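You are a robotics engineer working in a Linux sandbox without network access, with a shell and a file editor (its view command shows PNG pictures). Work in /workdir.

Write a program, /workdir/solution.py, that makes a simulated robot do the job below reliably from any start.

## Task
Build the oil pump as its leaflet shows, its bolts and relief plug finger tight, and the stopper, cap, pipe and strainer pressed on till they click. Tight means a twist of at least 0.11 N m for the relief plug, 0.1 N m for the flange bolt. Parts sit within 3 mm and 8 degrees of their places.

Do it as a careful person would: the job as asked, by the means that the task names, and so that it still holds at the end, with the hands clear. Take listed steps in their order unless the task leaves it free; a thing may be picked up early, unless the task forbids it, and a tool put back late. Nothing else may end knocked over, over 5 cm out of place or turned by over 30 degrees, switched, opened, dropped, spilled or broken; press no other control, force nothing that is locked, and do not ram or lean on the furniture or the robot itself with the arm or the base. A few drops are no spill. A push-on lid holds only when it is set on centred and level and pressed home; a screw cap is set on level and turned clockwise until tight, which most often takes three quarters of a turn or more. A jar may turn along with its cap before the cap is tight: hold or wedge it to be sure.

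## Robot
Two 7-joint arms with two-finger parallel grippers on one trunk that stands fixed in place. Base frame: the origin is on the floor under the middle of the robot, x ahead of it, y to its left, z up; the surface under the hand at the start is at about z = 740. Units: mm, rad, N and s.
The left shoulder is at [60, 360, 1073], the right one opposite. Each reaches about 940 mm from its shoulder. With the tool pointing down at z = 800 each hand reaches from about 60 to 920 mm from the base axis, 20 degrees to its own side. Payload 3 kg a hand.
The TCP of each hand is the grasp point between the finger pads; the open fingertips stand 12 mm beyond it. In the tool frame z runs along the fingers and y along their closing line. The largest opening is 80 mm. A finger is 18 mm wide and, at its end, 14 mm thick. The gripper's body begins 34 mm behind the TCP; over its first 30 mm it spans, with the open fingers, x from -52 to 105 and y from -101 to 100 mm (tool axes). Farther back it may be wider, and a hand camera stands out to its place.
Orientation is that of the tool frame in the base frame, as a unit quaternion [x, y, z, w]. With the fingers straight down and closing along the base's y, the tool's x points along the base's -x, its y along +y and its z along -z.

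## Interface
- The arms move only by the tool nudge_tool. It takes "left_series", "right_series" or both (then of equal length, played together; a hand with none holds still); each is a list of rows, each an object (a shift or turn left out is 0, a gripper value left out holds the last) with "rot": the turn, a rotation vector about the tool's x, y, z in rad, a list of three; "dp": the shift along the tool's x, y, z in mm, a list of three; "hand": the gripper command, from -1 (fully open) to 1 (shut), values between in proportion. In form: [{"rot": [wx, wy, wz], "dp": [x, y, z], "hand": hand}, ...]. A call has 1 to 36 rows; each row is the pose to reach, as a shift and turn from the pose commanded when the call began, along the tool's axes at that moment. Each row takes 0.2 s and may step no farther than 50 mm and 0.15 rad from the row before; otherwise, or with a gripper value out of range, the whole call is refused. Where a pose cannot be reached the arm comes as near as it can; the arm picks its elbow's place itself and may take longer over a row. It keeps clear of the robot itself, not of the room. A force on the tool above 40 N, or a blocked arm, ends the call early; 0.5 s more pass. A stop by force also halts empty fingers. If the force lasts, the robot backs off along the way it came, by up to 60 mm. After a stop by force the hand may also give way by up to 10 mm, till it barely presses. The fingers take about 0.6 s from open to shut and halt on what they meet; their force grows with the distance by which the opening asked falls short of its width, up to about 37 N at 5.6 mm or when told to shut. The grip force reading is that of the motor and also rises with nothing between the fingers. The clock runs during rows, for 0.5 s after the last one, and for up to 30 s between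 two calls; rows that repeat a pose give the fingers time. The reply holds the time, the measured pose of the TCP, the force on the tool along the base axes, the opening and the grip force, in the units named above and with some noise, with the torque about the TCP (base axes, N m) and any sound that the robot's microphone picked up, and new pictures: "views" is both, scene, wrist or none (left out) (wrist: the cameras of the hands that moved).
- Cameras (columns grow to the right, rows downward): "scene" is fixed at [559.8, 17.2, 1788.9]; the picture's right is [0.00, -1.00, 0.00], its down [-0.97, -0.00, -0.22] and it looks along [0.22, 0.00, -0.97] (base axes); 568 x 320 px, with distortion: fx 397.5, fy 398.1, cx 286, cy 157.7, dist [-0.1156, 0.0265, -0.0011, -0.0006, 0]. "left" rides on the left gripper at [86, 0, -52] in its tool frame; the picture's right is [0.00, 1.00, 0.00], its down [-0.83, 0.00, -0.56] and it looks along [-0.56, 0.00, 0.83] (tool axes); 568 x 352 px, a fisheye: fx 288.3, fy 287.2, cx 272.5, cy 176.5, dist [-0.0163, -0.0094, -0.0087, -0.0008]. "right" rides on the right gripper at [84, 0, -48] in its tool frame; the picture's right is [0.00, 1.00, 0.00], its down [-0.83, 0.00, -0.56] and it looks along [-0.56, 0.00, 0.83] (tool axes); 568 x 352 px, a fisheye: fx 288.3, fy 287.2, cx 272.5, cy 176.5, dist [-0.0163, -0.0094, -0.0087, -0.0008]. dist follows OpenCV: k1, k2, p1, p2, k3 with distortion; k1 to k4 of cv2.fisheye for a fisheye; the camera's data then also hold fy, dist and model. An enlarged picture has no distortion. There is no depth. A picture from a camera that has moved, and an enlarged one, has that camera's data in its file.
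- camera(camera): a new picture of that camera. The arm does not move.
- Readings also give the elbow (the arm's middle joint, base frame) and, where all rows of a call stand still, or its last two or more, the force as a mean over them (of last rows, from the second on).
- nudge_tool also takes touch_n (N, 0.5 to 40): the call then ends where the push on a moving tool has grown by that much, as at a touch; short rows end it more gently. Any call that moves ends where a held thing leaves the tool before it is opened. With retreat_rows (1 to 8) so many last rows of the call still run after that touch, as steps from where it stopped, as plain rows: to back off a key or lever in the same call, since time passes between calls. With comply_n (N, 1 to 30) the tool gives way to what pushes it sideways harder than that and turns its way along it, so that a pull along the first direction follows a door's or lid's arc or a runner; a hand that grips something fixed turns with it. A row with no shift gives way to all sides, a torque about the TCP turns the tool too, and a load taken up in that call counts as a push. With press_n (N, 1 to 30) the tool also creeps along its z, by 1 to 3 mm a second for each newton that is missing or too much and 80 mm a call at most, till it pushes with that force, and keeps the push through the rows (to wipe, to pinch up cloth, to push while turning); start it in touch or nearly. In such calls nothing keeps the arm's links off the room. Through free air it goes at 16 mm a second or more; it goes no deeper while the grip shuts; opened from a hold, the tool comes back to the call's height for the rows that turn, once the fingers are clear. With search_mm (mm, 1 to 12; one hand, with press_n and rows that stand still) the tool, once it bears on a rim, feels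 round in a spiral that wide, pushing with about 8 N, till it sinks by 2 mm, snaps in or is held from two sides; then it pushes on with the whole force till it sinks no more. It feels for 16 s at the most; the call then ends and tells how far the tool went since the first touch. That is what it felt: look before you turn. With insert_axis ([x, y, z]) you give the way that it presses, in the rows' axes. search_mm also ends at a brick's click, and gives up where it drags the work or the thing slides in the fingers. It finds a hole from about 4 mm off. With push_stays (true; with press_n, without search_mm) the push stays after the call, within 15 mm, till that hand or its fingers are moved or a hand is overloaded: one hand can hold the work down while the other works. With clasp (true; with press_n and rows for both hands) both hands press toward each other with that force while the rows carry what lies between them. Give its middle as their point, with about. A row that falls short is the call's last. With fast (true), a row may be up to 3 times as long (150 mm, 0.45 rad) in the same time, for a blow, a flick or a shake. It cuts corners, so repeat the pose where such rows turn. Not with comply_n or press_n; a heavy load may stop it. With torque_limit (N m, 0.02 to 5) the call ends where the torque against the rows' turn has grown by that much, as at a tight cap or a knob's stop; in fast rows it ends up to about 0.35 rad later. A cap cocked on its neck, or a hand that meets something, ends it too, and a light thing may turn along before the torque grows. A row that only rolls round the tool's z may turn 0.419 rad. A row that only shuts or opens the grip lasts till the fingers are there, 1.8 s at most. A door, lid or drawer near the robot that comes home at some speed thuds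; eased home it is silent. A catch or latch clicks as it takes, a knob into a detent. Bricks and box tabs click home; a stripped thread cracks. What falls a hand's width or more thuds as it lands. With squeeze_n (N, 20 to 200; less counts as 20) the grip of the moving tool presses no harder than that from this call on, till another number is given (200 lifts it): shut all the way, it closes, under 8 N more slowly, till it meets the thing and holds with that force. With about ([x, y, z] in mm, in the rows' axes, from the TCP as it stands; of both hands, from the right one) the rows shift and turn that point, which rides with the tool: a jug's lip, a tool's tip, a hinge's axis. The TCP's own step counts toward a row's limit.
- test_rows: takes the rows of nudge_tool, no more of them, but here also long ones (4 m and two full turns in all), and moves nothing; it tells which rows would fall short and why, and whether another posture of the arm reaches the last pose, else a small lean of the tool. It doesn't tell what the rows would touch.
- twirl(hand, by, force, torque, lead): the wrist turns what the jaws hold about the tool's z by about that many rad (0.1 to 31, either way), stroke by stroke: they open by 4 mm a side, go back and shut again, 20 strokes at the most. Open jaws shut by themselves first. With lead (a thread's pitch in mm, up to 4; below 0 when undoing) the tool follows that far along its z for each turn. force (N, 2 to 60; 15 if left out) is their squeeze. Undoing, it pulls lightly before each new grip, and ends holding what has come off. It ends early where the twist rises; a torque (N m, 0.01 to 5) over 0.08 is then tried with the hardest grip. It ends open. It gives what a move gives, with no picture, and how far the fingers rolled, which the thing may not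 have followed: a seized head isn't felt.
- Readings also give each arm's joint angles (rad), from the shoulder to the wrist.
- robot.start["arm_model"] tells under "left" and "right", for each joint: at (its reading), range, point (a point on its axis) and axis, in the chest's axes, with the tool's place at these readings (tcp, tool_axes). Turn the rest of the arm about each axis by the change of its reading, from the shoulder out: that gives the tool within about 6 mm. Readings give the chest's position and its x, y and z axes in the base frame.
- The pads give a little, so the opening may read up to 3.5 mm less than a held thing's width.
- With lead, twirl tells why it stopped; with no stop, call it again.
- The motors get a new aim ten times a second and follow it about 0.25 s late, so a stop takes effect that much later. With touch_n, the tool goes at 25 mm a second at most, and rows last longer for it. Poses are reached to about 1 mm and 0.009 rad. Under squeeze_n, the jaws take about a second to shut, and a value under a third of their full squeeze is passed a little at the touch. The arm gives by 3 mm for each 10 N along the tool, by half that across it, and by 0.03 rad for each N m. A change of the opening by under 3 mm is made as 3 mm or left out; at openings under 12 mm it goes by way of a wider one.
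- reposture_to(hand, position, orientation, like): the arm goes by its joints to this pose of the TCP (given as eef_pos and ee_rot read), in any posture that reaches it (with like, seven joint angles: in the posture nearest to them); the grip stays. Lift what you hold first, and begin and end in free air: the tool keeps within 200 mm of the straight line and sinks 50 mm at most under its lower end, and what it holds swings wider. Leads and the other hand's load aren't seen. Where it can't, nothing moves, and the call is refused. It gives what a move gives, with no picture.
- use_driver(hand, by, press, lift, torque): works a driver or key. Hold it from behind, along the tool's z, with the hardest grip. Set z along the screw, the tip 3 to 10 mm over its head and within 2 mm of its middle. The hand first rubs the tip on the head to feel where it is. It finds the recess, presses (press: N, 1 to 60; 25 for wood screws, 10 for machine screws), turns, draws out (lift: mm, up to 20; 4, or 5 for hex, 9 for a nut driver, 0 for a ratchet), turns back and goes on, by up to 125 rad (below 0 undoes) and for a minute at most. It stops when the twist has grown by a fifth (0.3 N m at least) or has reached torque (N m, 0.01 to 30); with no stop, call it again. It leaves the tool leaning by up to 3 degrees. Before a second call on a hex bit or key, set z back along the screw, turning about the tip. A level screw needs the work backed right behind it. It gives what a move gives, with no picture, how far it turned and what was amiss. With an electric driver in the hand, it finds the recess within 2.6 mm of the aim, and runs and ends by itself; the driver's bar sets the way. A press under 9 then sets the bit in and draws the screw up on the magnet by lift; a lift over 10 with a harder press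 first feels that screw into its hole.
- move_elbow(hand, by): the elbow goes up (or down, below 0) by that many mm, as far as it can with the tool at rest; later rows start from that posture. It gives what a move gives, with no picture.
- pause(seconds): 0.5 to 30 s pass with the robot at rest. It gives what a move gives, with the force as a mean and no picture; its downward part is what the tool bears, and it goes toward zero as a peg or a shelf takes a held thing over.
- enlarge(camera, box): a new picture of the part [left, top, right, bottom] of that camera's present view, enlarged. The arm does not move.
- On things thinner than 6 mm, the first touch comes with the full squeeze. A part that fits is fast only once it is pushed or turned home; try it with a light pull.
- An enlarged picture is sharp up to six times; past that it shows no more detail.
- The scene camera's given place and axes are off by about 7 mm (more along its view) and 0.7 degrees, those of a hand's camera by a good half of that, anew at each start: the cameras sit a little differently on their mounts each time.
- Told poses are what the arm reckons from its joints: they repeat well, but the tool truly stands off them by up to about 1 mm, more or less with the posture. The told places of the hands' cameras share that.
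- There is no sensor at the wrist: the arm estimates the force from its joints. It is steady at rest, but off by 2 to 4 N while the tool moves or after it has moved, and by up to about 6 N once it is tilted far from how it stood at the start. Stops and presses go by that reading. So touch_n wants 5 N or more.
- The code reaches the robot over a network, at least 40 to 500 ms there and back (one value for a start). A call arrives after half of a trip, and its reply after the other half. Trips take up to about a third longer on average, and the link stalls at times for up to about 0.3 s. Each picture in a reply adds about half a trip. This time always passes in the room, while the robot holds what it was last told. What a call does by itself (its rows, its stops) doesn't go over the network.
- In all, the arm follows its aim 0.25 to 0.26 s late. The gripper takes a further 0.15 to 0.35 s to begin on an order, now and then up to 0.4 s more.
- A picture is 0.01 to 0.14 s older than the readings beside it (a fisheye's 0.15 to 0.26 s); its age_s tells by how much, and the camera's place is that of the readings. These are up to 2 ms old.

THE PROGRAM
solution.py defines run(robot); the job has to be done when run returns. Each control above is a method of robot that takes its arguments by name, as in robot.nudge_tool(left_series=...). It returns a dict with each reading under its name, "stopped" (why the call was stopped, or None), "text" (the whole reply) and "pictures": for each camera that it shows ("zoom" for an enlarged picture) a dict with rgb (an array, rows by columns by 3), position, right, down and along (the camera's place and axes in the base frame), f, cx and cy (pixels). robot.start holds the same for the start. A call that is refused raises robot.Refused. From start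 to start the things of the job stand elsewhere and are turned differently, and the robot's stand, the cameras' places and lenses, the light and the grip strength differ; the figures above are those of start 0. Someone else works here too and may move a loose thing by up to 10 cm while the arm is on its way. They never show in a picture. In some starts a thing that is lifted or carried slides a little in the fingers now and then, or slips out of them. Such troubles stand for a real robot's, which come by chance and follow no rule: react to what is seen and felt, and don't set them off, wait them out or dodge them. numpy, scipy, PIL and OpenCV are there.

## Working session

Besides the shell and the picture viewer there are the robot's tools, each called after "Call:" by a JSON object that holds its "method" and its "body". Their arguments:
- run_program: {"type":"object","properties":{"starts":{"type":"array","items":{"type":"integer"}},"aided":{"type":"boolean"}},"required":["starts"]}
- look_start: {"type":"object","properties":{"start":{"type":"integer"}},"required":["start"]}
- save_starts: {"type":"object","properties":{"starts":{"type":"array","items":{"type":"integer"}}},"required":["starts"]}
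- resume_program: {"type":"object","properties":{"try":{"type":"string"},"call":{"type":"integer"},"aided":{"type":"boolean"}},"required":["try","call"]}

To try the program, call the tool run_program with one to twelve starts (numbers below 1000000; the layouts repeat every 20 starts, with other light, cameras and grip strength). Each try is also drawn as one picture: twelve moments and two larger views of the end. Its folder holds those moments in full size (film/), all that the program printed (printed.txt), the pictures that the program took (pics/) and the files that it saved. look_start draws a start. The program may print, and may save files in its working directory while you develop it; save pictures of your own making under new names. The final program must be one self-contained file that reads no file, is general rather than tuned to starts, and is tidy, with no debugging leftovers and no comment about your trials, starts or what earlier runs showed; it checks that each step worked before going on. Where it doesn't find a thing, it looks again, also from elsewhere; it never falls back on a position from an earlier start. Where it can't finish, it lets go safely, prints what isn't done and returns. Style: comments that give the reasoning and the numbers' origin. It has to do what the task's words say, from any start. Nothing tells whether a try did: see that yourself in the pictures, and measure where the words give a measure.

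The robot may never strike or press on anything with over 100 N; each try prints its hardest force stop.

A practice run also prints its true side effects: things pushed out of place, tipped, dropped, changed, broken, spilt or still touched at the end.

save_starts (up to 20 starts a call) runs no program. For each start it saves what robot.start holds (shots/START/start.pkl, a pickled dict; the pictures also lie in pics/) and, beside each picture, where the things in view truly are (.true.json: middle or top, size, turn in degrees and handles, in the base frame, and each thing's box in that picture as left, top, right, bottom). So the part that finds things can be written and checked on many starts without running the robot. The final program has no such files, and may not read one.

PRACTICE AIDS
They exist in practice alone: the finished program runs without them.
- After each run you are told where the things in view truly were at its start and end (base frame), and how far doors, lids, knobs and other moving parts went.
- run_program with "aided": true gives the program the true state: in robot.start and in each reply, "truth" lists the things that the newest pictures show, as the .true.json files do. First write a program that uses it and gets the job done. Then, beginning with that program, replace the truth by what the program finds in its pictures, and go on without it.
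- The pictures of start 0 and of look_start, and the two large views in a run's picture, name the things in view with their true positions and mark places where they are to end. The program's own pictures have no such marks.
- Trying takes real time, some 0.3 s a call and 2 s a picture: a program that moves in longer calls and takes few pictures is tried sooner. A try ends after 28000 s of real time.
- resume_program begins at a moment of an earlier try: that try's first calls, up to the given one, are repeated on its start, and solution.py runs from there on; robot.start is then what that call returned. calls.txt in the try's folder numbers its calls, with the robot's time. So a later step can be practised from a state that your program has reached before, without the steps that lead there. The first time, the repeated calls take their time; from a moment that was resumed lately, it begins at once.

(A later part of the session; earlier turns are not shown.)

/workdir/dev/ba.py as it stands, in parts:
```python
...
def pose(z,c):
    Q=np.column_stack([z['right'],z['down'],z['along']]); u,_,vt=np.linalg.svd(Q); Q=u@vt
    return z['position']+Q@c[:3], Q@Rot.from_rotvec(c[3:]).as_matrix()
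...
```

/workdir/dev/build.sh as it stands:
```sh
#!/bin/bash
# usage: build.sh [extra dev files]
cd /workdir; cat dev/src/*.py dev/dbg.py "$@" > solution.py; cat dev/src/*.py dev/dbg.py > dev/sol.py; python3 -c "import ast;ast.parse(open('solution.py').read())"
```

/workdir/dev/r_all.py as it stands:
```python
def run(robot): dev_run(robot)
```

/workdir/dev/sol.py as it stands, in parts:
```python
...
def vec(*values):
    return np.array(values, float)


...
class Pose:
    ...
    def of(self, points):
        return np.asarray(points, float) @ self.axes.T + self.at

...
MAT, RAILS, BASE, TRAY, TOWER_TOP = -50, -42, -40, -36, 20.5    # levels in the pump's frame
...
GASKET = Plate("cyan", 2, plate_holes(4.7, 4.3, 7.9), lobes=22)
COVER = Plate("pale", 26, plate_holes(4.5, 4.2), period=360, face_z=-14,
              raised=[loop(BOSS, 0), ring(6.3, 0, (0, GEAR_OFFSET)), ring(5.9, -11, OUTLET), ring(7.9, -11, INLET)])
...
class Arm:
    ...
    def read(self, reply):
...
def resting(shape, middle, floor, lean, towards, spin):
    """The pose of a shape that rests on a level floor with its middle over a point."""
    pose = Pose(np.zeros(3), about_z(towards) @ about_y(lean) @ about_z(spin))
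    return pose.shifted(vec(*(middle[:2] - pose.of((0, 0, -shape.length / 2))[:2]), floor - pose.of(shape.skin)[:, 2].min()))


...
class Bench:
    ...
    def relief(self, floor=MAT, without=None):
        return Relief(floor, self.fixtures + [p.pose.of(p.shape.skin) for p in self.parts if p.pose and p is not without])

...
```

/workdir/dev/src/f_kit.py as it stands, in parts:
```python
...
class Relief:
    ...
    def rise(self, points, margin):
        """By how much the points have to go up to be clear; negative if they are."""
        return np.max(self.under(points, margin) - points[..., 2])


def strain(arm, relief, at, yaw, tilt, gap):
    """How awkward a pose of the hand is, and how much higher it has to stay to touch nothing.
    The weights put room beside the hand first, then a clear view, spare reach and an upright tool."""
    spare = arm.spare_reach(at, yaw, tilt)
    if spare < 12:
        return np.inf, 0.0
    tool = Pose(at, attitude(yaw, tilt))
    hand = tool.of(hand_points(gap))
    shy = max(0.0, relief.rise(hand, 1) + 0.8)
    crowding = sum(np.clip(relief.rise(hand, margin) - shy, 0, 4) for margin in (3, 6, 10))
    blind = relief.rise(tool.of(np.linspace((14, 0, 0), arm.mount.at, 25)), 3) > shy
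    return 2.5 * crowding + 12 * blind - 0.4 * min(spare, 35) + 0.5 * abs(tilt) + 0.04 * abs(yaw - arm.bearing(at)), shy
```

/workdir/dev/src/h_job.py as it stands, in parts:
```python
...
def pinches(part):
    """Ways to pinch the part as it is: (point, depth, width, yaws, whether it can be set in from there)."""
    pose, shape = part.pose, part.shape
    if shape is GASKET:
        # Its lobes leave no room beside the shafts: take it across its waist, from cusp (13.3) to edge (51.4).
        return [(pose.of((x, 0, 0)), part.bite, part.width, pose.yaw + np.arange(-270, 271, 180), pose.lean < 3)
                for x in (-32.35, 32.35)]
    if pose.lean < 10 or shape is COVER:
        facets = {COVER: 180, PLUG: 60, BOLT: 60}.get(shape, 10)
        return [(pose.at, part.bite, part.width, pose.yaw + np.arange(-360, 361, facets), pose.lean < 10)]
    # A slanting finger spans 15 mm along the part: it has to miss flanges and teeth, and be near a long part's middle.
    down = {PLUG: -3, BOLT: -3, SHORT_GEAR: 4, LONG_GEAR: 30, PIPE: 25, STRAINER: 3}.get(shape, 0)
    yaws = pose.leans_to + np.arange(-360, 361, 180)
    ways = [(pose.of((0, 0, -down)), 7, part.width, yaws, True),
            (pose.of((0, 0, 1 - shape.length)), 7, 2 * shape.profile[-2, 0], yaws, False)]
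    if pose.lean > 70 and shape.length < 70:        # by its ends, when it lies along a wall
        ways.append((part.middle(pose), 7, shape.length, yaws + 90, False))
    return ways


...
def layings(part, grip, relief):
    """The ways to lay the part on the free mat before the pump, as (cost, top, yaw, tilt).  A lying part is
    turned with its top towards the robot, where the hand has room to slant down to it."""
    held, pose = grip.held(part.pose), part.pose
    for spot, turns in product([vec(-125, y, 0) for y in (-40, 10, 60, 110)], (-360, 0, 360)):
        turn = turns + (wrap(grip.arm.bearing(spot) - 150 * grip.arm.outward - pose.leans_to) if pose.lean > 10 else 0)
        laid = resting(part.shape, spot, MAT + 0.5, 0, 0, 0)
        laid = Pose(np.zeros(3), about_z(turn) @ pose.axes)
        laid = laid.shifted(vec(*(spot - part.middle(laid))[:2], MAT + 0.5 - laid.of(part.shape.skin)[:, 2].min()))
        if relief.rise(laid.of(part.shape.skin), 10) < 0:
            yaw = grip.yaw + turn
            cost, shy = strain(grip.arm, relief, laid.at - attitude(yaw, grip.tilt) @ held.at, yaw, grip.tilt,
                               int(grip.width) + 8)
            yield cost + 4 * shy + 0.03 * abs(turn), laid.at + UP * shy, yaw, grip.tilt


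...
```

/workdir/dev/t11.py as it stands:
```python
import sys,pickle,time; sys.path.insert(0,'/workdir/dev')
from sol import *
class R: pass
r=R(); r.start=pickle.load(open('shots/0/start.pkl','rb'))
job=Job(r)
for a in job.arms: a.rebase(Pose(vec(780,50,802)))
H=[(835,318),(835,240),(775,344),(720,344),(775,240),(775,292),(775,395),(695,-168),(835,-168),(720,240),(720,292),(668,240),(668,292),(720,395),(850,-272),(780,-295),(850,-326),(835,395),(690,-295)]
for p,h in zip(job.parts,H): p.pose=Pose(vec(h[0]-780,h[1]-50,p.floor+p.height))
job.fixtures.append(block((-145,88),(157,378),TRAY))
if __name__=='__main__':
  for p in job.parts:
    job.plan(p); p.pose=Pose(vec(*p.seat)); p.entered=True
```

```bash
cd /workdir && python3 - <<'EOF'
import re
p='dev/src/f_kit.py'; s=open(p).read()
s=s.replace("shy = max(0.0, relief.rise(hand, 1) + 0.8)","shy = max(0.0, relief.rise(hand, 0) + 0.8)")
s=s.replace("for margin in (3, 6, 10))","for margin in (1, 3, 6, 10))")
open(p,'w').write(s)
p='dev/src/h_job.py'; s=open(p).read()
old=s[s.index("        # Its lobes leave no room"):s.index("    if pose.lean < 10 or shape is COVER:")]
new='''        # Its lobes leave no room beside the shafts: take it across its waist, from cusp (13.3) to edge (51.4),
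        # set back by 0.6 so that the slanting inner finger passes midway between the shafts.
        return [(pose.of((x, -0.6 * side, 0)), part.bite, part.width, pose.yaw + 90 * side + turns, pose.lean < 3)
                for x in (-32.35, 32.35) for side in (-1, 1)]
'''
s=s.replace(old,new)
s=s.replace('''    pose, shape = part.pose, part.shape
    if shape is GASKET:''','''    pose, shape, turns = part.pose, part.shape, vec(-360, 0, 360)
    if shape is GASKET:''')
s=s.replace('''        laid = resting(part.shape, spot, MAT + 0.5, 0, 0, 0)
''','')
open(p,'w').write(s)
EOF
dev/build.sh dev/r_all.py && time python3 dev/t11.py
```

```text
[0 1s] short gear plan -19.87 left -30.0 4 [ 0.   0.  -4.4] 17.0 12 True [  0. -18.  20.] -30.0 4.0
[0 2s] long gear plan -23.47 left -10.0 4 [ 0.   0.  -9.4] 22.0 12 True [ 0. 18. 60.] -10.0 4.0
[0 3s] dowel 1 plan -12.06 left -10.0 12 [0.  0.  5.6] 8.0 8 True [  0. -51.  15.] -60.0 12.0
[0 5s] dowel 2 plan -18.45 left -10.0 4 [0.  0.  4.6] 8.0 8 True [ 0. 51. 15.] -90.0 4.0
[0 6s] relief plunger plan -9.86 left -10.0 15 [0.  0.  5.9] 8.0 14 True [  0. -96.  31.] -30.0 15.0
[0 6s] relief spring plan -9.71 left -10.0 15 [0.  0.  5.9] 8.0 12 True [  0. -96.  31.] -30.0 15.0
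[0 7s] relief plug plan -9.72 left 0.0 15 [0.  0.  4.4] 9.5 19 True [  0.  -96.   40.5] -30.0 15.0
[0 7s] gasket plan 33.28 right 90.0 12 [0.  0.  8.6] 5.0 38 True [0. 0. 7.] 90.0 12.0
[0 7s] cover plan 4.7 right 0.0 15 [0.  0.  2.9] 11.0 60 True [ 0.  0. 28.] 0.0 15.0
[0 8s] flange bolt 1 plan -26.96 left 0.0 0 [0.  0.  4.5] 7.5 13 True [-30.   48.   32.7] -20.0 -0.0
[0 8s] flange bolt 2 plan -8.01 left 0.0 18 [0.  0.  6.7] 7.5 13 True [ 30.  -48.   32.7] -20.0 18.0
[0 9s] flange bolt 3 plan -18.92 left 0.0 4 [0.  0.  5.1] 7.5 13 True [30.  48.  32.7] 0.0 4.0
[0 9s] flange bolt 4 plan -23.66 left 0.0 0 [0.  0.  4.5] 7.5 13 True [-30.  -48.   32.7] 10.0 -0.0
[0 10s] stopper plan -12.09 left 0.0 15 [0.  0.  4.9] 9.0 18 True [38.  0. 33.] -10.0 15.0
[0 10s] collar plan 3.99 right 10.0 18 [0.  0.  6.2] 8.0 22 True [ 0.  18.  38.5] 30.0 18.0
[0 11s] sprocket plan -6.06 right 30.0 18 [0.  0.  5.2] 9.0 43 True [ 0.  18.  49.4] 30.0 18.0
[0 12s] cap plan 3.52 right 10.0 18 [0.  0.  3.2] 11.0 20 True [ 0.  18.  65.2] 30.0 18.0
[0 13s] pipe plan -25.01 left 0.0 0 [ 0.  0. -8.] 20.0 15.4 True [-38.    0.   79.1] -20.0 -0.0
[0 14s] strainer plan -19.35 right 10.0 4 [0.  0.  1.6] 11.0 45 True [-38.    0.   91.6] 30.0 4.0
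real	0m14.146s
user	0m14.192s
sys	0m0.140s
```

Call:
{"method": "run_program", "body": {"starts": [43,44,45], "aided": true}}

```text
start 43: the program ran to its end; ended at 851 s after 600 calls; force stops 0; side effects: none; picture: runs/020_start43/film.png
truly, at the start (base frame, mm): long shafted gear middle [835.0, 239.0, 802.0], turned -90.0 degrees; short shafted gear middle [835.0, 317.0, 782.0], turned -90.0 degrees; dowel pin middle [775.0, 344.0, 770.0], turned -90.0 degrees; dowel pin middle [720.0, 344.0, 770.0], turned -90.0 degrees; relief plunger middle [775.0, 240.0, 771.0], turned -90.0 degrees; relief spring middle [775.0, 292.0, 771.0], turned -90.0 degrees; pump gasket middle [695.0, -168.0, 761.0], turned -90.0 degrees; pump cover middle [835.0, -168.0, 765.0], turned -90.0 degrees; shaft collar middle [850.0, -272.0, 757.0], turned -90.0 degrees; drive sprocket middle [780.0, -295.0, 757.0], turned -90.0 degrees; relief plug middle [775.0, 395.0, 770.0], turned -90.0 degrees; flange bolt middle [720.0, 240.0, 773.0], turned -90.0 degrees; flange bolt middle [720.0, 292.0, 773.0], turned -90.0 degrees; flange bolt middle [668.0, 240.0, 773.0], turned -90.0 degrees; flange bolt middle [668.0, 292.0, 773.0], turned -90.0 degrees; outlet stopper middle [720.0, 395.0, 768.0], turned -90.0 degrees
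truly, at the end (base frame, mm): long shafted gear middle [780.0, 67.0, 816.0], turned -89.0 degrees; short shafted gear middle [780.0, 31.0, 796.0], turned -91.0 degrees; dowel pin middle [780.0, -1.0, 803.0], turned -149.0 degrees; dowel pin middle [780.0, 101.0, 802.0], turned -180.0 degrees; relief plunger middle [780.0, -46.0, 781.0], turned -100.0 degrees; relief spring middle [780.0, -46.0, 803.0], turned -131.0 degrees; pump gasket middle [780.0, 50.0, 803.0], turned -90.0 degrees; pump cover middle [780.0, 50.0, 817.0], turned -90.0 degrees; shaft collar middle [850.0, -272.0, 757.0], turned -90.0 degrees; drive sprocket middle [780.0, -295.0, 757.0], turned -90.0 degrees; relief plug middle [780.0, -46.0, 826.0], turned -100.0 degrees; flange bolt middle [720.0, 240.0, 773.0], turned -90.0 degrees; flange bolt middle [750.0, 98.0, 809.0], turned -134.0 degrees; flange bolt middle [668.0, 240.0, 773.0], turned -90.0 degrees; flange bolt middle [668.0, 292.0, 773.0], turned -90.0 degrees; outlet stopper middle [720.0, 395.0, 768.0], turned -90.0 degrees
FAILED flange bolt 1 the flange bolt 1 doesn't come down tight

start 44: the program ran to its end; ended at 846 s after 593 calls; force stops 0; side effects: none; picture: runs/020_start44/film.png
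truly, at the start (base frame, mm): long shafted gear middle [835.0, 239.0, 802.0], turned -90.0 degrees; short shafted gear middle [835.0, 317.0, 782.0], turned -90.0 degrees; dowel pin middle [775.0, 344.0, 770.0], turned -90.0 degrees; dowel pin middle [720.0, 344.0, 770.0], turned -90.0 degrees; relief plunger middle [775.0, 240.0, 771.0], turned -90.0 degrees; relief spring middle [775.0, 292.0, 771.0], turned -90.0 degrees; pump gasket middle [695.0, -168.0, 761.0], turned -90.0 degrees; pump cover middle [835.0, -168.0, 765.0], turned -90.0 degrees; shaft collar middle [850.0, -272.0, 757.0], turned -90.0 degrees; drive sprocket middle [780.0, -295.0, 757.0], turned -90.0 degrees; relief plug middle [775.0, 395.0, 770.0], turned -90.0 degrees; flange bolt middle [720.0, 240.0, 773.0], turned -90.0 degrees; flange bolt middle [720.0, 292.0, 773.0], turned -90.0 degrees; flange bolt middle [668.0, 240.0, 773.0], turned -90.0 degrees; flange bolt middle [668.0, 292.0, 773.0], turned -90.0 degrees; outlet stopper middle [720.0, 395.0, 768.0], turned -90.0 degrees
truly, at the end (base frame, mm): long shafted gear middle [780.0, 67.0, 816.0], turned -91.0 degrees; short shafted gear middle [780.0, 31.0, 796.0], turned -90.0 degrees; dowel pin middle [780.0, -1.0, 803.0], turned -142.0 degrees; dowel pin middle [780.0, 101.0, 802.0], turned -175.0 degrees; relief plunger middle [780.0, -46.0, 781.0], turned -113.0 degrees; relief spring middle [780.0, -47.0, 803.0], turned -117.0 degrees; pump gasket middle [780.0, 50.0, 803.0], turned -90.0 degrees; pump cover middle [780.0, 50.0, 817.0], turned -90.0 degrees; shaft collar middle [850.0, -272.0, 757.0], turned -90.0 degrees; drive sprocket middle [780.0, -295.0, 757.0], turned -90.0 degrees; relief plug middle [780.0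, -46.0, 826.0], turned -120.0 degrees; flange bolt middle [720.0, 240.0, 773.0], turned -90.0 degrees; flange bolt middle [750.0, 98.0, 809.0], turned -129.0 degrees; flange bolt middle [668.0, 240.0, 773.0], turned -90.0 degrees; flange bolt middle [668.0, 292.0, 773.0], turned -90.0 degrees; outlet stopper middle [720.0, 395.0, 768.0], turned -90.0 degrees
FAILED flange bolt 1 the flange bolt 1 doesn't come down tight

start 45: the program ran to its end; ended at 1018 s after 643 calls; force stops 0; side effects: none; picture: runs/020_start45/film.png
truly, at the start (base frame, mm): long shafted gear middle [835.0, 239.0, 802.0], turned -90.0 degrees; short shafted gear middle [835.0, 317.0, 782.0], turned -90.0 degrees; dowel pin middle [775.0, 344.0, 770.0], turned -90.0 degrees; dowel pin middle [720.0, 344.0, 770.0], turned -90.0 degrees; relief plunger middle [775.0, 240.0, 771.0], turned -90.0 degrees; relief spring middle [775.0, 292.0, 771.0], turned -90.0 degrees; pump gasket middle [695.0, -168.0, 761.0], turned -90.0 degrees; pump cover middle [835.0, -168.0, 765.0], turned -90.0 degrees; shaft collar middle [850.0, -272.0, 757.0], turned -90.0 degrees; drive sprocket middle [780.0, -295.0, 757.0], turned -90.0 degrees; relief plug middle [775.0, 395.0, 770.0], turned -90.0 degrees; flange bolt middle [720.0, 240.0, 773.0], turned -90.0 degrees; flange bolt middle [720.0, 292.0, 773.0], turned -90.0 degrees; flange bolt middle [668.0, 240.0, 773.0], turned -90.0 degrees; flange bolt middle [668.0, 292.0, 773.0], turned -90.0 degrees; outlet stopper middle [720.0, 395.0, 768.0], turned -90.0 degrees
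truly, at the end (base frame, mm): long shafted gear middle [780.0, 68.0, 816.0], turned -91.0 degrees; short shafted gear middle [780.0, 32.0, 796.0], turned -90.0 degrees; dowel pin middle [780.0, -1.0, 803.0], turned -136.0 degrees; dowel pin middle [780.0, 101.0, 803.0], turned -176.0 degrees; relief plunger middle [780.0, -46.0, 781.0], turned -104.0 degrees; relief spring middle [780.0, -46.0, 803.0], turned -123.0 degrees; pump gasket middle [780.0, 50.0, 803.0], turned -90.0 degrees; pump cover middle [779.0, 50.0, 817.0], turned -90.0 degrees; shaft collar middle [850.0, -272.0, 757.0], turned -90.0 degrees; drive sprocket middle [780.0, -295.0, 757.0], turned -90.0 degrees; relief plug middle [780.0, -46.0, 826.0], turned -115.0 degrees; flange bolt middle [720.0, 240.0, 773.0], turned -90.0 degrees; flange bolt middle [750.0, 98.0, 809.0], turned -133.0 degrees; flange bolt middle [668.0, 240.0, 773.0], turned -90.0 degrees; flange bolt middle [668.0, 292.0, 773.0], turned -90.0 degrees; outlet stopper middle [720.0, 395.0, 768.0], turned -90.0 degrees
FAILED flange bolt 1 the flange bolt 1 doesn't come down tight
```

```bash
cd /workdir
cat runs/020_start43/out.txt | cut -c1-230
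```

```text
[5 17s] body 0.88 [775.6  46.7 802.4] -0.01
[24 63s] calib left [2.  0.5 3.2] [-0.2 -0.2  0.4] [779.1  48.2 801.7] -0.34 5 0.37
[46 113s] calib right [ 7.8  4.8 -4.8] [ 0.  -0.4  0.1] [779.8  50.2 801.7] -0.07 6 0.28
[75 173s] found stopper 0.92 [-60.6 344.7 -24. ] 0.0
[75 173s] found flange bolt 1 0.89 [-60.7 241.6 -11. ] -0.02
[75 173s] found gasket 0.88 [ -85.3 -218.8  -40. ] -0.34
[75 173s] found flange bolt 2 0.88 [-112.8  241.6  -11. ] 0.12
[75 173s] found relief plunger 0.86 [ -5.8 189.6 -20. ] 0.0
[75 173s] found cap 0.84 [  70.8 -376.2  -36. ] 0.0
[75 173s] found dowel 1 0.83 [ -5.6 293.6 -21. ] 0.0
[75 173s] found flange bolt 3 0.8 [-60.8 189.6 -11. ] -0.21
[75 173s] found relief plug 0.77 [ -5.9 344.6 -22. ] 0.58
[75 173s] found cover 0.76 [  54.2 -218.4  -24. ] -0.56
[75 173s] found flange bolt 4 0.76 [-112.9  189.6  -11. ] -0.56
[75 173s] found collar 0.73 [  70.8 -322.1  -40. ] 0.0
[75 173s] found dowel 2 0.73 [-60.7 293.7 -21. ] 0.0
[75 173s] found short gear 0.72 [ 53.4 267.6   6. ] 0.04
[75 173s] found long gear 0.71 [ 53.3 190.   46. ] 0.15
[75 173s] found relief spring 0.71 [ -6.5 241.8 -19. ] 0.0
[75 173s] found pipe 0.7 [ 54.3 344.4  25. ] 0.0
[75 173s] found sprocket 0.58 [   0.5 -345.3  -39. ] -0.13
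[75 173s] found strainer 0.52 [ -89.  -345.7  -27. ] 0.0
[76 196s] state 0
[76 197s] short gear plan -20.05 left -29.96 4 [ 0.   0.  -4.4] 17.0 12 True [  0. -18.  20.] -30.0 4.0
[79 203s]   glance 0.76 [0.4 0.8 0. ]
[82 207s]   glance 0.8 [0.5 0.9 0. ]
[82 207s]   both 0.82 [0.  1.1 0.6] 0.05 T[ 0.9  0.4 -0.3] 0 -90.0
[83 209s]   lower 8 False [-0.1 -0.2 -0.3] [ 1.7 -0.3  1.1] 20.9
[84 214s]   grip [-0.  -0.1 -0.1] 11.2 [2.1 0.1 1.3]
[88 231s]   in hand 0.5 0.76 11.2 T[ 1.7  0.9 -0.4] 0 -90.0
[89 238s]   lower 8 True [ 0.5  0.3 21.4] [-1.5 -0.   1.7] 11.2
[90 245s]   lower 14 True [ 0.4  0.3 20. ] [-0.2 -1.8 -0.1] 11.2
[91 258s]   searched 20.09 [0.2 0.6] [-0.1 -2.1  0.8] stopped in row 4 : it sank and bears again, or is held from two sides
[91 258s]   set in 20.09 [0.2 0.6] [-0.1 -2.1  0.8] 11.2
[95 265s]   gauge short gear 0.53 0.88 20.29 -1.53 0.0 T[1.  0.8 0. ] 0 -90.0
[96 267s] state 1
[96 268s] long gear plan -23.37 left -9.85 4 [ 0.   0.  -9.4] 22.0 12 True [ 0. 18. 60.] -8.47 4.0
[99 273s]   glance 0.81 [0.9 0.5 0. ]
[102 277s]   glance 0.61 [1.1 0.7 0. ]
[102 277s]   both 0.7 [0.8 0.6 0.2] -0.08 T[0.7 0.6 0.1] 0 -90.0
[103 279s]   lower 8 False [ 0.3  0.5 -0.3] [0.9 0.4 0. ] 21.2
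[104 283s]   grip [ 0.2  0.4 -0.4] 11.9 [ 0.4  0.2 -0.1]
[108 294s]   in hand 0.77 -0.7 11.9 T[ 0.4  0.6 -0.3] 0 -88.0
[109 302s]   lower 8 True [0.3 0.1 8.9] [-0.1 -0.6 -1.5] 11.9
[110 308s]   lower 14 False [0.2 0.  1.2] [-0.9  0.8  1.9] 11.9
[110 308s]   set in 60.18 [0.2 0. ] [-0.9  0.8  1.9] 11.9
[114 316s]   gauge long gear 0.55 0.55 60.03 1.41 0.0 T[0.8 0.8 0.3] 0 -89.0
[115 317s] state 2
[115 318s] dowel 1 plan -12.27 left 0.0 12 [0.  0.  5.6] 8.0 8 True [  0. -51.  15.] -60.0 12.0
[118 325s]   glance 0.94 [-0.   0.4  0. ]
[121 329s]   glance 0.94 [1.  0.3 0. ]
[121 329s]   both 0.95 [-0.7  0.4  0.9] 0.0 T[ 0.5  1.7 -1.1] 0 -90.0
[122 330s]   lower 8 False [ 0.5 -0.2  0. ] [1.9 1.4 2.2] 16.9
[123 335s]   grip [ 0.4 -0.2  0.1] 6.5 [1.7 1.5 2.4]
[128 351s]   in hand 0.65 0.2 6.5 T[ 1.4 -0.1 -0.3] 1 -150.0
[129 357s]   lower 8 True [-0.1  0.5  6.2] [0.5 1.4 1.4] 6.5
[130 363s]   lower 14 False [0.2 0.4 6.3] [-4.   5.6 10.8] 6.5
[130 363s]     push [0. 0. 0.] [0. 0. 0.]
[131 368s]     push [ 0.1 -0.1  0. ] [-1.5  0.8  2.9]
[132 373s]     push [ 0.1 -0.1  0. ] [-1.  -0.4  5.7]
[133 378s]     push [ 0.  -0.1 -0.1] [ 2.9 -2.5  5.7]
[134 382s]     push [ 0.1  0.  -0.1] [ 1.3 -1.6  8.9]
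[135 387s]     push [ 0.1  0.  -0.1] [-0.2 -0.8 12. ]
[136 391s]     push [ 0.2  0.  -7.2] [ 5.3 -2.6  5.5]
[137 395s]   set in 13.12 [0.4 0.4] [5.7 0.9 8.1] 6.5
[141 405s]   gauge dowel 1 0.52 0.89 13.12 0.0 0.0 T[ 1.2  0.8 -0.3] 1 -150.0
[141 406s]   press left -30 6 13.12
[145 411s]     push [0. 0. 0.] [0. 0. 0.]
[146 413s]     push [ 0.2  0.1 -1.9] [-0.1 -0.5 -0.1]
[147 417s]     push [-0.3  0.1 -1.9] [ 2.1 -1.1  2.6]
[148 422s]     push [-0.3  0.1 -1.9] [-1.5  1.1  4.8]
[149 426s]     push [-0.3  0.1 -2. ] [-0.2 -0.7  7.2]
[150 431s]     push [-0.4  0.1 -1.9] [ 0.2  0.3 10. ]
[151 436s]     push [-0.4  0.1 -2. ] [-1.3  1.3 13. ]
[152 441s]     push [-0.2  0.2 -2.1] [-2.7  2.2 16.3]
[153 445s]     push [-0.   0.7 -2.2] [-1.4  2.2 17.1]
[154 450s]     push [-0.5  1.2 -3.1] [-1.2  2.  19.3]
[155 455s]     push [-0.6  1.2 -3.4] [-1.1  3.4 20.8]
[156 459s]     push [-0.6  1.1 -3.4] [-1.6  3.8 22.5]
[157 463s]     push [-0.6  1.1 -3.4] [-3.7  4.6 25.8]
[158 468s]     push [-0.6  0.9 -3.4] [-2.5  5.2 28.4]
[159 472s]     push [-0.3  0.4 -3.4] [-4.1  5.5 31.3]
[160 477s]     push [-0.4  0.2 -3.4] [-3.7  5.1 34.1]
[160 477s]   pressed [-0.6 -0.1 -0.2] [-4.3  5.6 34.5] False
[164 488s]   gauge dowel 1 0.45 0.94 11.36 0.0 0.0 T[1.2 1.8 0.5] 2 -149.0
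[165 489s] state 3
[165 491s] dowel 2 plan -18.44 left 0.0 4 [0.  0.  4.6] 8.0 8 True [ 0. 51. 15.] -90.0 4.0
[168 499s]   glance 0.94 [0.5 0.  0. ]
[171 503s]   glance 0.97 [0.6 0.3 0. ]
[171 503s]   both 0.93 [0.4 0.1 0.2] 0.0 T[-0.6  1.6 -0.4] 0 -90.0
[172 504s]   lower 8 False [-0.2 -0.4 -0.6] [0.7 0.5 1.4] 17.3
[173 508s]   grip [-0.2 -0.5 -0.6] 6.8 [0.6 0.7 1.5]
[181 528s]   in hand 0.68 -0.28 6.8 T[-0.1  1.8 -0.5] 0 -180.0
[182 534s]   lower 8 True [ 0.5 -0.6  5.5] [ 0.4 -1.4  1.6] 6.8
[183 540s]   lower 14 False [ 0.6 -0.5  5.4] [-2.  -1.3  9.3] 6.8
[183 540s]     push [0. 0. 0.] [0. 0. 0.]
[184 545s]     push [-0.3  0.2 -3.4] [ 3.5 -0.6 -3.5]
[185 550s]     push [-0.1  0.2 -3.8] [ 0.  -0.3  0.1]
[186 555s]     push [-0.1  0.2 -3.9] [1.  0.4 2.7]
[187 559s]     push [ 0.1  0.2 -5.3] [0.6 0.4 3.8]
[188 564s]     push [-0.1  0.2 -6.4] [ 1.9 -1.   4.4]
[189 569s]   set in 12.99 [ 0.4 -0.3] [ 3.5 -3.7  7. ] 6.8
[193 579s]   gauge dowel 2 0.58 0.93 13.33 0.0 0.0 T[ 0.6  1.8 -0.5] 1 -180.0
[193 579s]   press left -70 0 13.33
[198 585s]     push [0. 0. 0.] [0. 0. 0.]
[199 587s]     push [-0.4  1.  -1.9] [0.2 0.2 0.8]
[200 592s]     push [-0.3  0.6 -2. ] [0.2 2.6 3.5]
[201 597s]     push [-0.3  0.6 -2. ] [-0.2  2.1  6.4]
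[202 602s]     push [-0.3  0.5 -2. ] [-0.9  2.3  7.9]
[203 606s]     push [-0.   0.5 -2.2] [-1.4  2.7 10.9]
[204 611s]     push [-0.   0.2 -2.5] [ 0.9  1.4 12.2]
[205 616s]     push [ 0.1  0.2 -3.7] [-0.1  1.8 13.1]
[206 620s]     push [-0.   0.3 -3.7] [ 0.6  0.6 15.4]
[207 625s]     push [-0.1  0.3 -3.7] [ 1.2  1.  17.9]
[208 630s]     push [-0.1  0.3 -3.7] [ 0.6  1.2 19.5]
[209 635s]     push [-0.1  0.3 -3.7] [-1.3  2.  23. ]
[210 639s]     push [-0.1  0.3 -3.8] [-3.1  2.7 26.3]
[211 644s]     push [-0.2  0.3 -3.8] [-0.3  1.5 28. ]
[212 648s]     push [-0.2  0.3 -3.8] [-2.4  2.2 31.8]
[213 653s]     push [-0.3  0.3 -3.8] [-0.8  2.7 32.6]
[213 653s]   pressed [-0.2 -0.2 -0.2] [-0.5  1.4 34.3] False
[217 666s]   gauge dowel 2 0.66 0.9 11.38 0.0 0.0 T[ 0.6  0.8 -0.6] 1 -180.0
[218 668s] state 4
[218 668s] relief plunger plan -10.13 left -10.0 15 [0.  0.  5.9] 8.0 14 True [  0. -96.  31.] -30.0 15.0
[221 674s]   glance 0.99 [0.7 0.5 0. ]
[224 678s]   glance 0.95 [1.1 0.3 0. ]
[224 678s]   both 0.98 [0.4 0.5 0.4] 0.0 T[ 0.2  1.7 -0.1] 0 -90.0
[225 680s]   lower 8 False [-0.3  0.2 -0.5] [ 2.3 -0.3 -0.3] 23.0
[226 685s]   grip [-0.2  0.1 -0.1] 12.2 [ 2.5 -0.4  0.1]
[233 706s]   in hand 0.79 0.02 12.2 T[ 1.4  1.6 -0.1] 0 -110.0
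[234 714s]   lower 8 False [ 0.5  0.3 -0.3] [ 6.2 -0.2  1.5] 12.2
[234 714s]   set in 29.69 [0.5 0.3] [ 6.2 -0.2  1.5] 12.2
[240 728s]   in tower relief plunger 1.0 [56.2 43.2  7.7]
[241 729s] state 5
[241 730s] relief spring plan -9.97 left -10.0 15 [0.  0.  5.9] 8.0 12 True [  0. -96.  31.] -30.0 15.0
[245 738s]   glance 0.79 [0.4 0.3 0. ]
[248 741s]   glance 0.66 [-0.9  0.7  0. ]
[248 741s]   both 0.75 [ 1.4  0.2 -1.3] 0.0 T[-0.5  1.8  1.1] 0 -90.0
[249 743s]   lower 8 False [-0.4 -0.1 -0. ] [1.2 0.7 3. ] 20.9
[250 750s]   grip [-0.4 -0.1 -0.1] 11.2 [1.2 0.7 2.9]
[255 765s]   in hand 0.48 -2.1 11.2 T[0.7 1.8 1.8] 0 -110.0
[256 769s]   lower 8 False [0.5 0.  0.4] [ 1.1 -0.5  1.2] 11.2
[256 769s]   set in 28.09 [0.5 0. ] [ 1.1 -0.5  1.2] 11.2
[262 778s]   in tower relief spring 0.74 [1.8 5.1 2.5]
[263 780s] state 6
[263 780s] relief plug plan -10.0 left 0.58 15 [0.  0.  4.4] 9.5 19 True [  0.  -96.   40.5] -30.0 15.0
[267 790s]   glance 0.94 [0.1 0.5 0. ]
[270 793s]   glance 0.84 [0.9 0.4 0. ]
[270 793s]   both 0.92 [-0.2  0.5  0.4] -0.57 T[-0.   1.7 -0.1] 0 -90.0
[271 795s]   lower 8 False [-0.1 -0.5 -0.6] [ 2.6 -0.1  1.7] 27.7
[272 800s]   grip [-0.  -0.4 -0.6] 18.0 [3.  0.3 1.7]
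[280 821s]   in hand 0.76 -0.39 18.0 T[ 0.6  0.9 -0.9] 0 -120.0
[281 827s]   lower 8 True [0.8 0.3 1.2] [ 0.  -0.4  1.3] 18.0
[281 827s]   set in 40.68 [0.8 0.3] [ 0.  -0.4  1.3] 18.0
[286 849s]   gauge relief plug 0.42 0.72 40.85 -23.86 0.0 T[ 1.4  0.8 -0.5] 0 -169.0
[289 858s]   tighten right 0
[292 863s]   gauge relief plug 0.59 0.87 40.03 -23.41 0.0 T[1.4 0.8 0.3] 0 -169.0
[297 892s]   stroke [-0.1 -0.3  0.2] 18.0 210.42 18.0 [ 2.1 -3.1  0.4] [-0.05, 0.07, -0.19] 1.35 False 
[302 904s]   gauge relief plug 0.88 0.85 39.16 7.36 0.0 T[1.4 0.8 0.2] 0 -23.0
[307 928s]   stroke [ 0.1 -0.7 -0.2] 18.0 210.47 18.0 [4.6 0.7 0.7] [-0.13, -0.02, -0.08] 0.83 False 
[312 940s]   gauge relief plug 0.5 0.88 38.31 -26.79 0.0 T[1.4 0.8 0. ] 0 127.0
[316 962s]   stroke [-0.2 -0.3  0.4] 18.0 210.36 18.0 [-0.3 -2.3 -0.2] [0.07, -0.01, -0.07] 1.4 False 
[321 973s]   gauge relief plug 0.73 0.88 37.73 0.55 0.0 T[ 1.4  0.8 -0.4] 0 -87.0
[326 997s]   stroke [ 0.5 -0.6 -0.5] 18.0 210.03 18.0 [-0.3 -0.1 -0.1] [0.12, 0.03, -0.14] 0.94 False 
[331 1007s]   gauge relief plug 0.85 0.89 36.96 28.4 0.0 T[ 1.4  0.8 -0.6] 0 61.0
[336 1033s]   stroke [-0.5  0.3 -0.2] 18.0 210.59 18.0 [ 1.4 -5.1 -1.5] [0.13, 0.05, -0.03] 1.48 False 
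[341 1044s]   gauge relief plug 0.72 0.87 36.34 -3.89 0.0 T[ 1.4  0.8 -1. ] 0 -152.0
[345 1067s]   stroke [-0.1 -0.4 -0.4] 18.0 210.37 18.0 [ 4.2  0.2 -0.2] [-0.18, 0.1, -0.16] 1.01 False 
[350 1080s]   gauge relief plug 0.87 0.89 35.01 24.53 0.0 T[ 1.4  0.8 -0.7] 0 -5.0
[354 1100s]   stroke [-0.2 -0.2  0.4] 18.0 112.52 18.0 [-0.6 -1.9 -0.1] [0.1, 0.22, -0.1] -0.09 True stopped in row 6 : the torque grew by the amount asked
[359 1109s]   gauge relief plug 0.79 0.87 34.74 -29.82 0.0 T[ 1.4  0.8 -0.4] 0 -117.0
[363 1121s]   stroke [-0.4 -0.2 -0.1] 18.4 6.37 20.5 [-0.3 -0.2  1. ] [-0.09, -0.02, 0.06] -1.94 True stopped in row 2 : the torque grew by the amount asked
[368 1128s]   gauge relief plug 0.6 0.86 34.71 -8.91 0.0 T[ 1.4  0.8 -0.4] 0 -100.0
[370 1131s] state 7
[370 1132s] gasket plan 33.22 right 89.66 12 [0.  0.  8.6] 5.0 38 True [0. 0. 7.] 90.0 12.0
[373 1136s]   glance 0.93 [0.6 0.5 0. ]
[376 1139s]   glance 0.82 [1.1 0.4 0. ]
[376 1139s]   both 0.84 [0.6 0.3 0.3] 0.37 T[0.2 0.2 0.1] 0 -90.0
[377 1141s]   lower 8 False [ 0.5  0.7 -0.4] [-0.1 -0.6  0.1] 47.2
[379 1148s]   grip [-0.4 -0.5 -0.4] 37.1 [-0.4 -0.   0.5]
[385 1169s]   in hand 0.66 -0.09 37.1 T[ 0.5  0.2 -0.4] 0 -90.0
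[386 1179s]   lower 8 False [-0.3 -0.   0.1] [-0.2 -1.   0. ] 37.1
[386 1179s]   set in 7.11 [-0.3 -0. ] [-0.2 -1.   0. ] 37.1
[390 1188s]   gauge gasket 0.76 0.8 2.35 -0.02 0.17 T[ 0.9  1.8 -0. ] 0 -90.0
[391 1190s] state 8
[391 1190s] cover plan 4.62 right -0.56 15 [0.  0.  2.9] 11.0 60 True [ 0.  0. 28.] -0.0 15.0
[394 1196s]   glance 0.81 [1.  0.3 0. ]
[397 1200s]   glance 0.66 [1.5 0.4 0. ]
[397 1200s]   both 0.75 [1.  0.3 0.3] 0.53 T[0.4 0.  0. ] 0 -90.0
[398 1201s]   lower 8 False [ 0.1 -0.1 -0.5] [-0.3 -1.2 -0.3] 69.1
[399 1214s]   grip [ 0.1 -0.5 -0.5] 59.4 [ 1.  -1.5 -0.9]
[403 1233s]   in hand 0.47 -0.04 59.4 T[ 0.2 -0.5 -0.4] 0 -90.0
[404 1273s]   lower 8 True [ 0.8 -0.3 15.9] [ 0.3 -1.3 -3.3] 59.4
[405 1301s]   lower 14 False [-0.1  0.1  1.3] [-2.5 -3.2 -0.2] 59.4
[405 1301s]   set in 28.31 [-0.1  0.1] [-2.5 -3.2 -0.2] 59.4
[409 1334s]   gauge cover 0.74 0.74 27.83 -0.19 0.0 T[0.9 1.8 0.5] 0 -90.0
[410 1336s] state 9
[410 1337s] flange bolt 1 plan -27.15 left -0.02 0 [0.  0.  4.5] 7.5 13 True [-30.   48.   32.7] -20.0 -0.0
[415 1349s]   glance 0.91 [0.5 0.1 0. ]
[418 1354s]   glance 0.95 [0.3 0.1 0. ]
[418 1354s]   both 0.93 [ 0.5  0.1 -0.1] -0.06 T[-0.3  1.8  0.4] 0 -90.0
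[419 1356s]   lower 8 False [ 0.2  0.1 -0.7] [ 0.5  0.1 -0.2] 22.0
[420 1369s]   grip [ 0.2 -0.  -0.8] 11.9 [0.5 0.1 0. ]
[424 1387s]   in hand 0.7 0.35 11.9 T[0.5 1.9 0.7] 1 -110.0
[425 1406s]   lower 8 True [ 0.2 -0.   0.6] [-1.2  1.1  1.1] 11.9
[425 1406s]   set in 32.29 [ 0.2 -0. ] [-1.2  1.1  1.1] 11.9
[429 1423s]   gauge flange bolt 1 0.81 0.9 32.72 -17.7 0.0 T[ 0.6  0.6 -0.4] 0 -110.0
[430 1426s]   tighten left 0
[433 1430s]   gauge flange bolt 1 0.74 0.9 32.47 -17.5 0.0 T[ 0.6  0.6 -0.2] 0 -110.0
[438 1531s]   stroke [-0.1 -0.6  0.3] 11.9 198.98 11.9 [1.5 1.1 0.8] [-0.29, -0.15, 0.05] -2.15 True stopped in row 9 : the torque grew by the amount asked
[443 1548s]   gauge flange bolt 1 0.85 0.85 31.71 23.45 0.0 T[ 0.6  0.6 -0.4] 0 52.0
[447 1642s]   stroke [ 0.3 -0.2  0. ] 11.9 210.34 11.9 [ 1.5 -1.3  4.3] [0.12, -0.05, 0.0] -2.64 False 
[452 1662s]   gauge flange bolt 1 0.86 0.85 31.0 -4.04 0.0 T[0.6 0.6 0.3] 0 -158.0
[456 1759s]   stroke [ 0.2 -0.1  0.3] 11.9 209.97 11.9 [0.6 0.7 4.4] [-0.28, -0.11, 0.14] -2.1 False 
[461 1778s]   gauge flange bolt 1 0.75 0.87 30.03 26.79 0.0 T[0.6 1.6 0.3] 0 -5.0
[465 1874s]   stroke [0.6 0.  0.6] 11.9 210.01 11.9 [-1.   0.5  3.8] [-0.07, -0.28, 0.11] -2.57 False 
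[470 1899s]   gauge flange bolt 1 0.88 0.92 29.26 -5.51 0.0 T[0.6 1.6 0.1] 0 145.0
[475 1986s]   stroke [0.5 0.3 0.2] 11.9 210.25 11.9 [-0.7  0.3  0. ] [-0.16, -0.37, 0.01] -2.12 False 
[480 2007s]   gauge flange bolt 1 0.95 0.95 28.71 25.24 0.0 T[ 0.6  1.6 -0.4] 0 -65.0
[485 2095s]   stroke [-0.   0.   0.2] 11.9 210.06 11.9 [-2.5  0.6  2.9] [-0.09, -0.51, 0.02] -2.59 False 
[490 2115s]   gauge flange bolt 1 0.85 0.87 27.94 -4.13 0.0 T[0.6 1.6 0.4] 0 85.0
[494 2193s]   stroke [0.1 0.  0.7] 11.9 210.35 11.9 [0.3 0.5 3.4] [-0.17, -0.14, 0.34] -2.09 False 
[499 2215s]   gauge flange bolt 1 0.89 0.88 26.9 25.05 0.0 T[0.6 1.6 0.4] 0 -125.0
[503 2300s]   stroke [-0.3 -0.4  0.5] 11.9 210.45 11.9 [ 2.5 -0.4  1.4] [-0.02, -0.38, 0.13] -2.59 False 
[508 2322s]   gauge flange bolt 1 0.85 0.83 26.5 -5.52 0.0 T[ 0.6  1.6 -0.2] 0 24.0
[512 2409s]   stroke [-0.  -0.4  0.6] 11.9 210.02 11.5 [ 0.3 -0.3  0.5] [-0.22, -0.55, 0.06] -2.1 False 
[517 2430s]   gauge flange bolt 1 0.81 0.84 25.73 25.81 0.0 T[0.6 1.6 0.6] 0 175.0
[522 2513s]   stroke [ 0.5  0.  -0.2] 11.9 209.83 11.9 [0.6 0.  0. ] [-0.24, -0.37, 0.12] -2.55 False 
[527 2532s]   gauge flange bolt 1 0.74 0.86 25.24 -1.6 0.0 T[0.6 1.6 0.1] 0 -34.0
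[531 2602s]   stroke [-0.  -0.6  0.3] 11.9 94.42 11.9 [1.4 1.  2.3] [0.11, -0.14, 0.03] -0.15 True stopped in row 5 : the torque grew by the amount asked
[536 2627s]   gauge flange bolt 1 0.85 0.86 24.8 21.67 0.0 T[0.6 1.6 0.5] 0 -127.0
[540 2660s]   stroke [-0.2 -0.3 -0.1] 11.9 4.19 12.2 [ 0.5 -3.2  0.4] [-0.05, -0.37, -0.03] 0.7 True stopped in row 2 : the torque grew by the amount asked
[545 2679s]   gauge flange bolt 1 0.85 0.86 24.85 19.83 0.0 T[0.6 1.6 0.5] 0 -132.0
[549 2711s]   stroke [ 0.4 -0.1  0.7] 11.9 4.9 11.9 [ 0.6 -1.8 -0.5] [-0.26, -0.41, 0.33] 0.65 True stopped in row 2 : the torque grew by the amount asked
[554 2731s]   gauge flange bolt 1 0.73 0.84 25.0 19.79 0.0 T[0.6 1.6 0.3] 0 -132.0
[558 2766s]   stroke [ 0.5  0.  -0.3] 11.9 5.09 12.2 [ 1.  -0.9  1.2] [-0.05, -0.18, 0.54] 0.65 True stopped in row 2 : the torque grew by the amount asked
[563 2788s]   gauge flange bolt 1 0.66 0.85 25.0 20.75 0.0 T[0.6 1.6 0.3] 0 -133.0
[567 2821s]   stroke [-0.1 -0.1  0.6] 11.9 7.9 11.9 [ 1.2  0.2 -1. ] [-0.03, -0.18, 0.52] 0.62 True stopped in row 2 : the torque grew by the amount asked
[572 2842s]   gauge flange bolt 1 0.82 0.85 25.02 17.88 0.0 T[0.6 1.6 0.3] 0 -133.0
[576 2874s]   stroke [ 0.8 -0.1 -1.1] 11.9 4.34 12.2 [1.6 0.5 1.2] [-0.36, -0.07, 0.46] 0.63 True stopped in row 2 : the torque grew by the amount asked
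[581 2896s]   gauge flange bolt 1 0.83 0.84 24.83 17.67 0.0 T[0.6 1.6 0.5] 0 -134.0
[585 2930s]   stroke [-0.1 -0.1  0.6] 11.9 4.94 11.9 [0.1 0.  0.6] [-0.39, -0.24, 0.51] 0.61 True stopped in row 2 : the torque grew by the amount asked
[590 2949s]   gauge flange bolt 1 0.83 0.85 24.62 17.27 0.0 T[0.6 1.6 0.7] 0 -134.0
[595 2982s]   stroke [-0.2 -0.1  0.1] 11.9 5.0 12.2 [1.  1.2 1.8] [-0.15, -0.27, 0.25] 0.6 True stopped in row 2 : the torque grew by the amount asked
[598 2999s] FAILED Traceback (most recent call last):
  File "solution.py", line 1447, in dev_run
    job.mount(part); done = k + 1
    ~~~~~~~~~^^^^^^
  File "solution.py", line 1360, in mount
    self.tighten(part)
    ~~~~~~~~~~~~^^^^^^
  File "solution.py", line 1347, in tighten
    raise Trouble(f"the {part.name} doesn't come down tight")
<run_path>.Trouble: the flange bolt 1 doesn't come down tight
```

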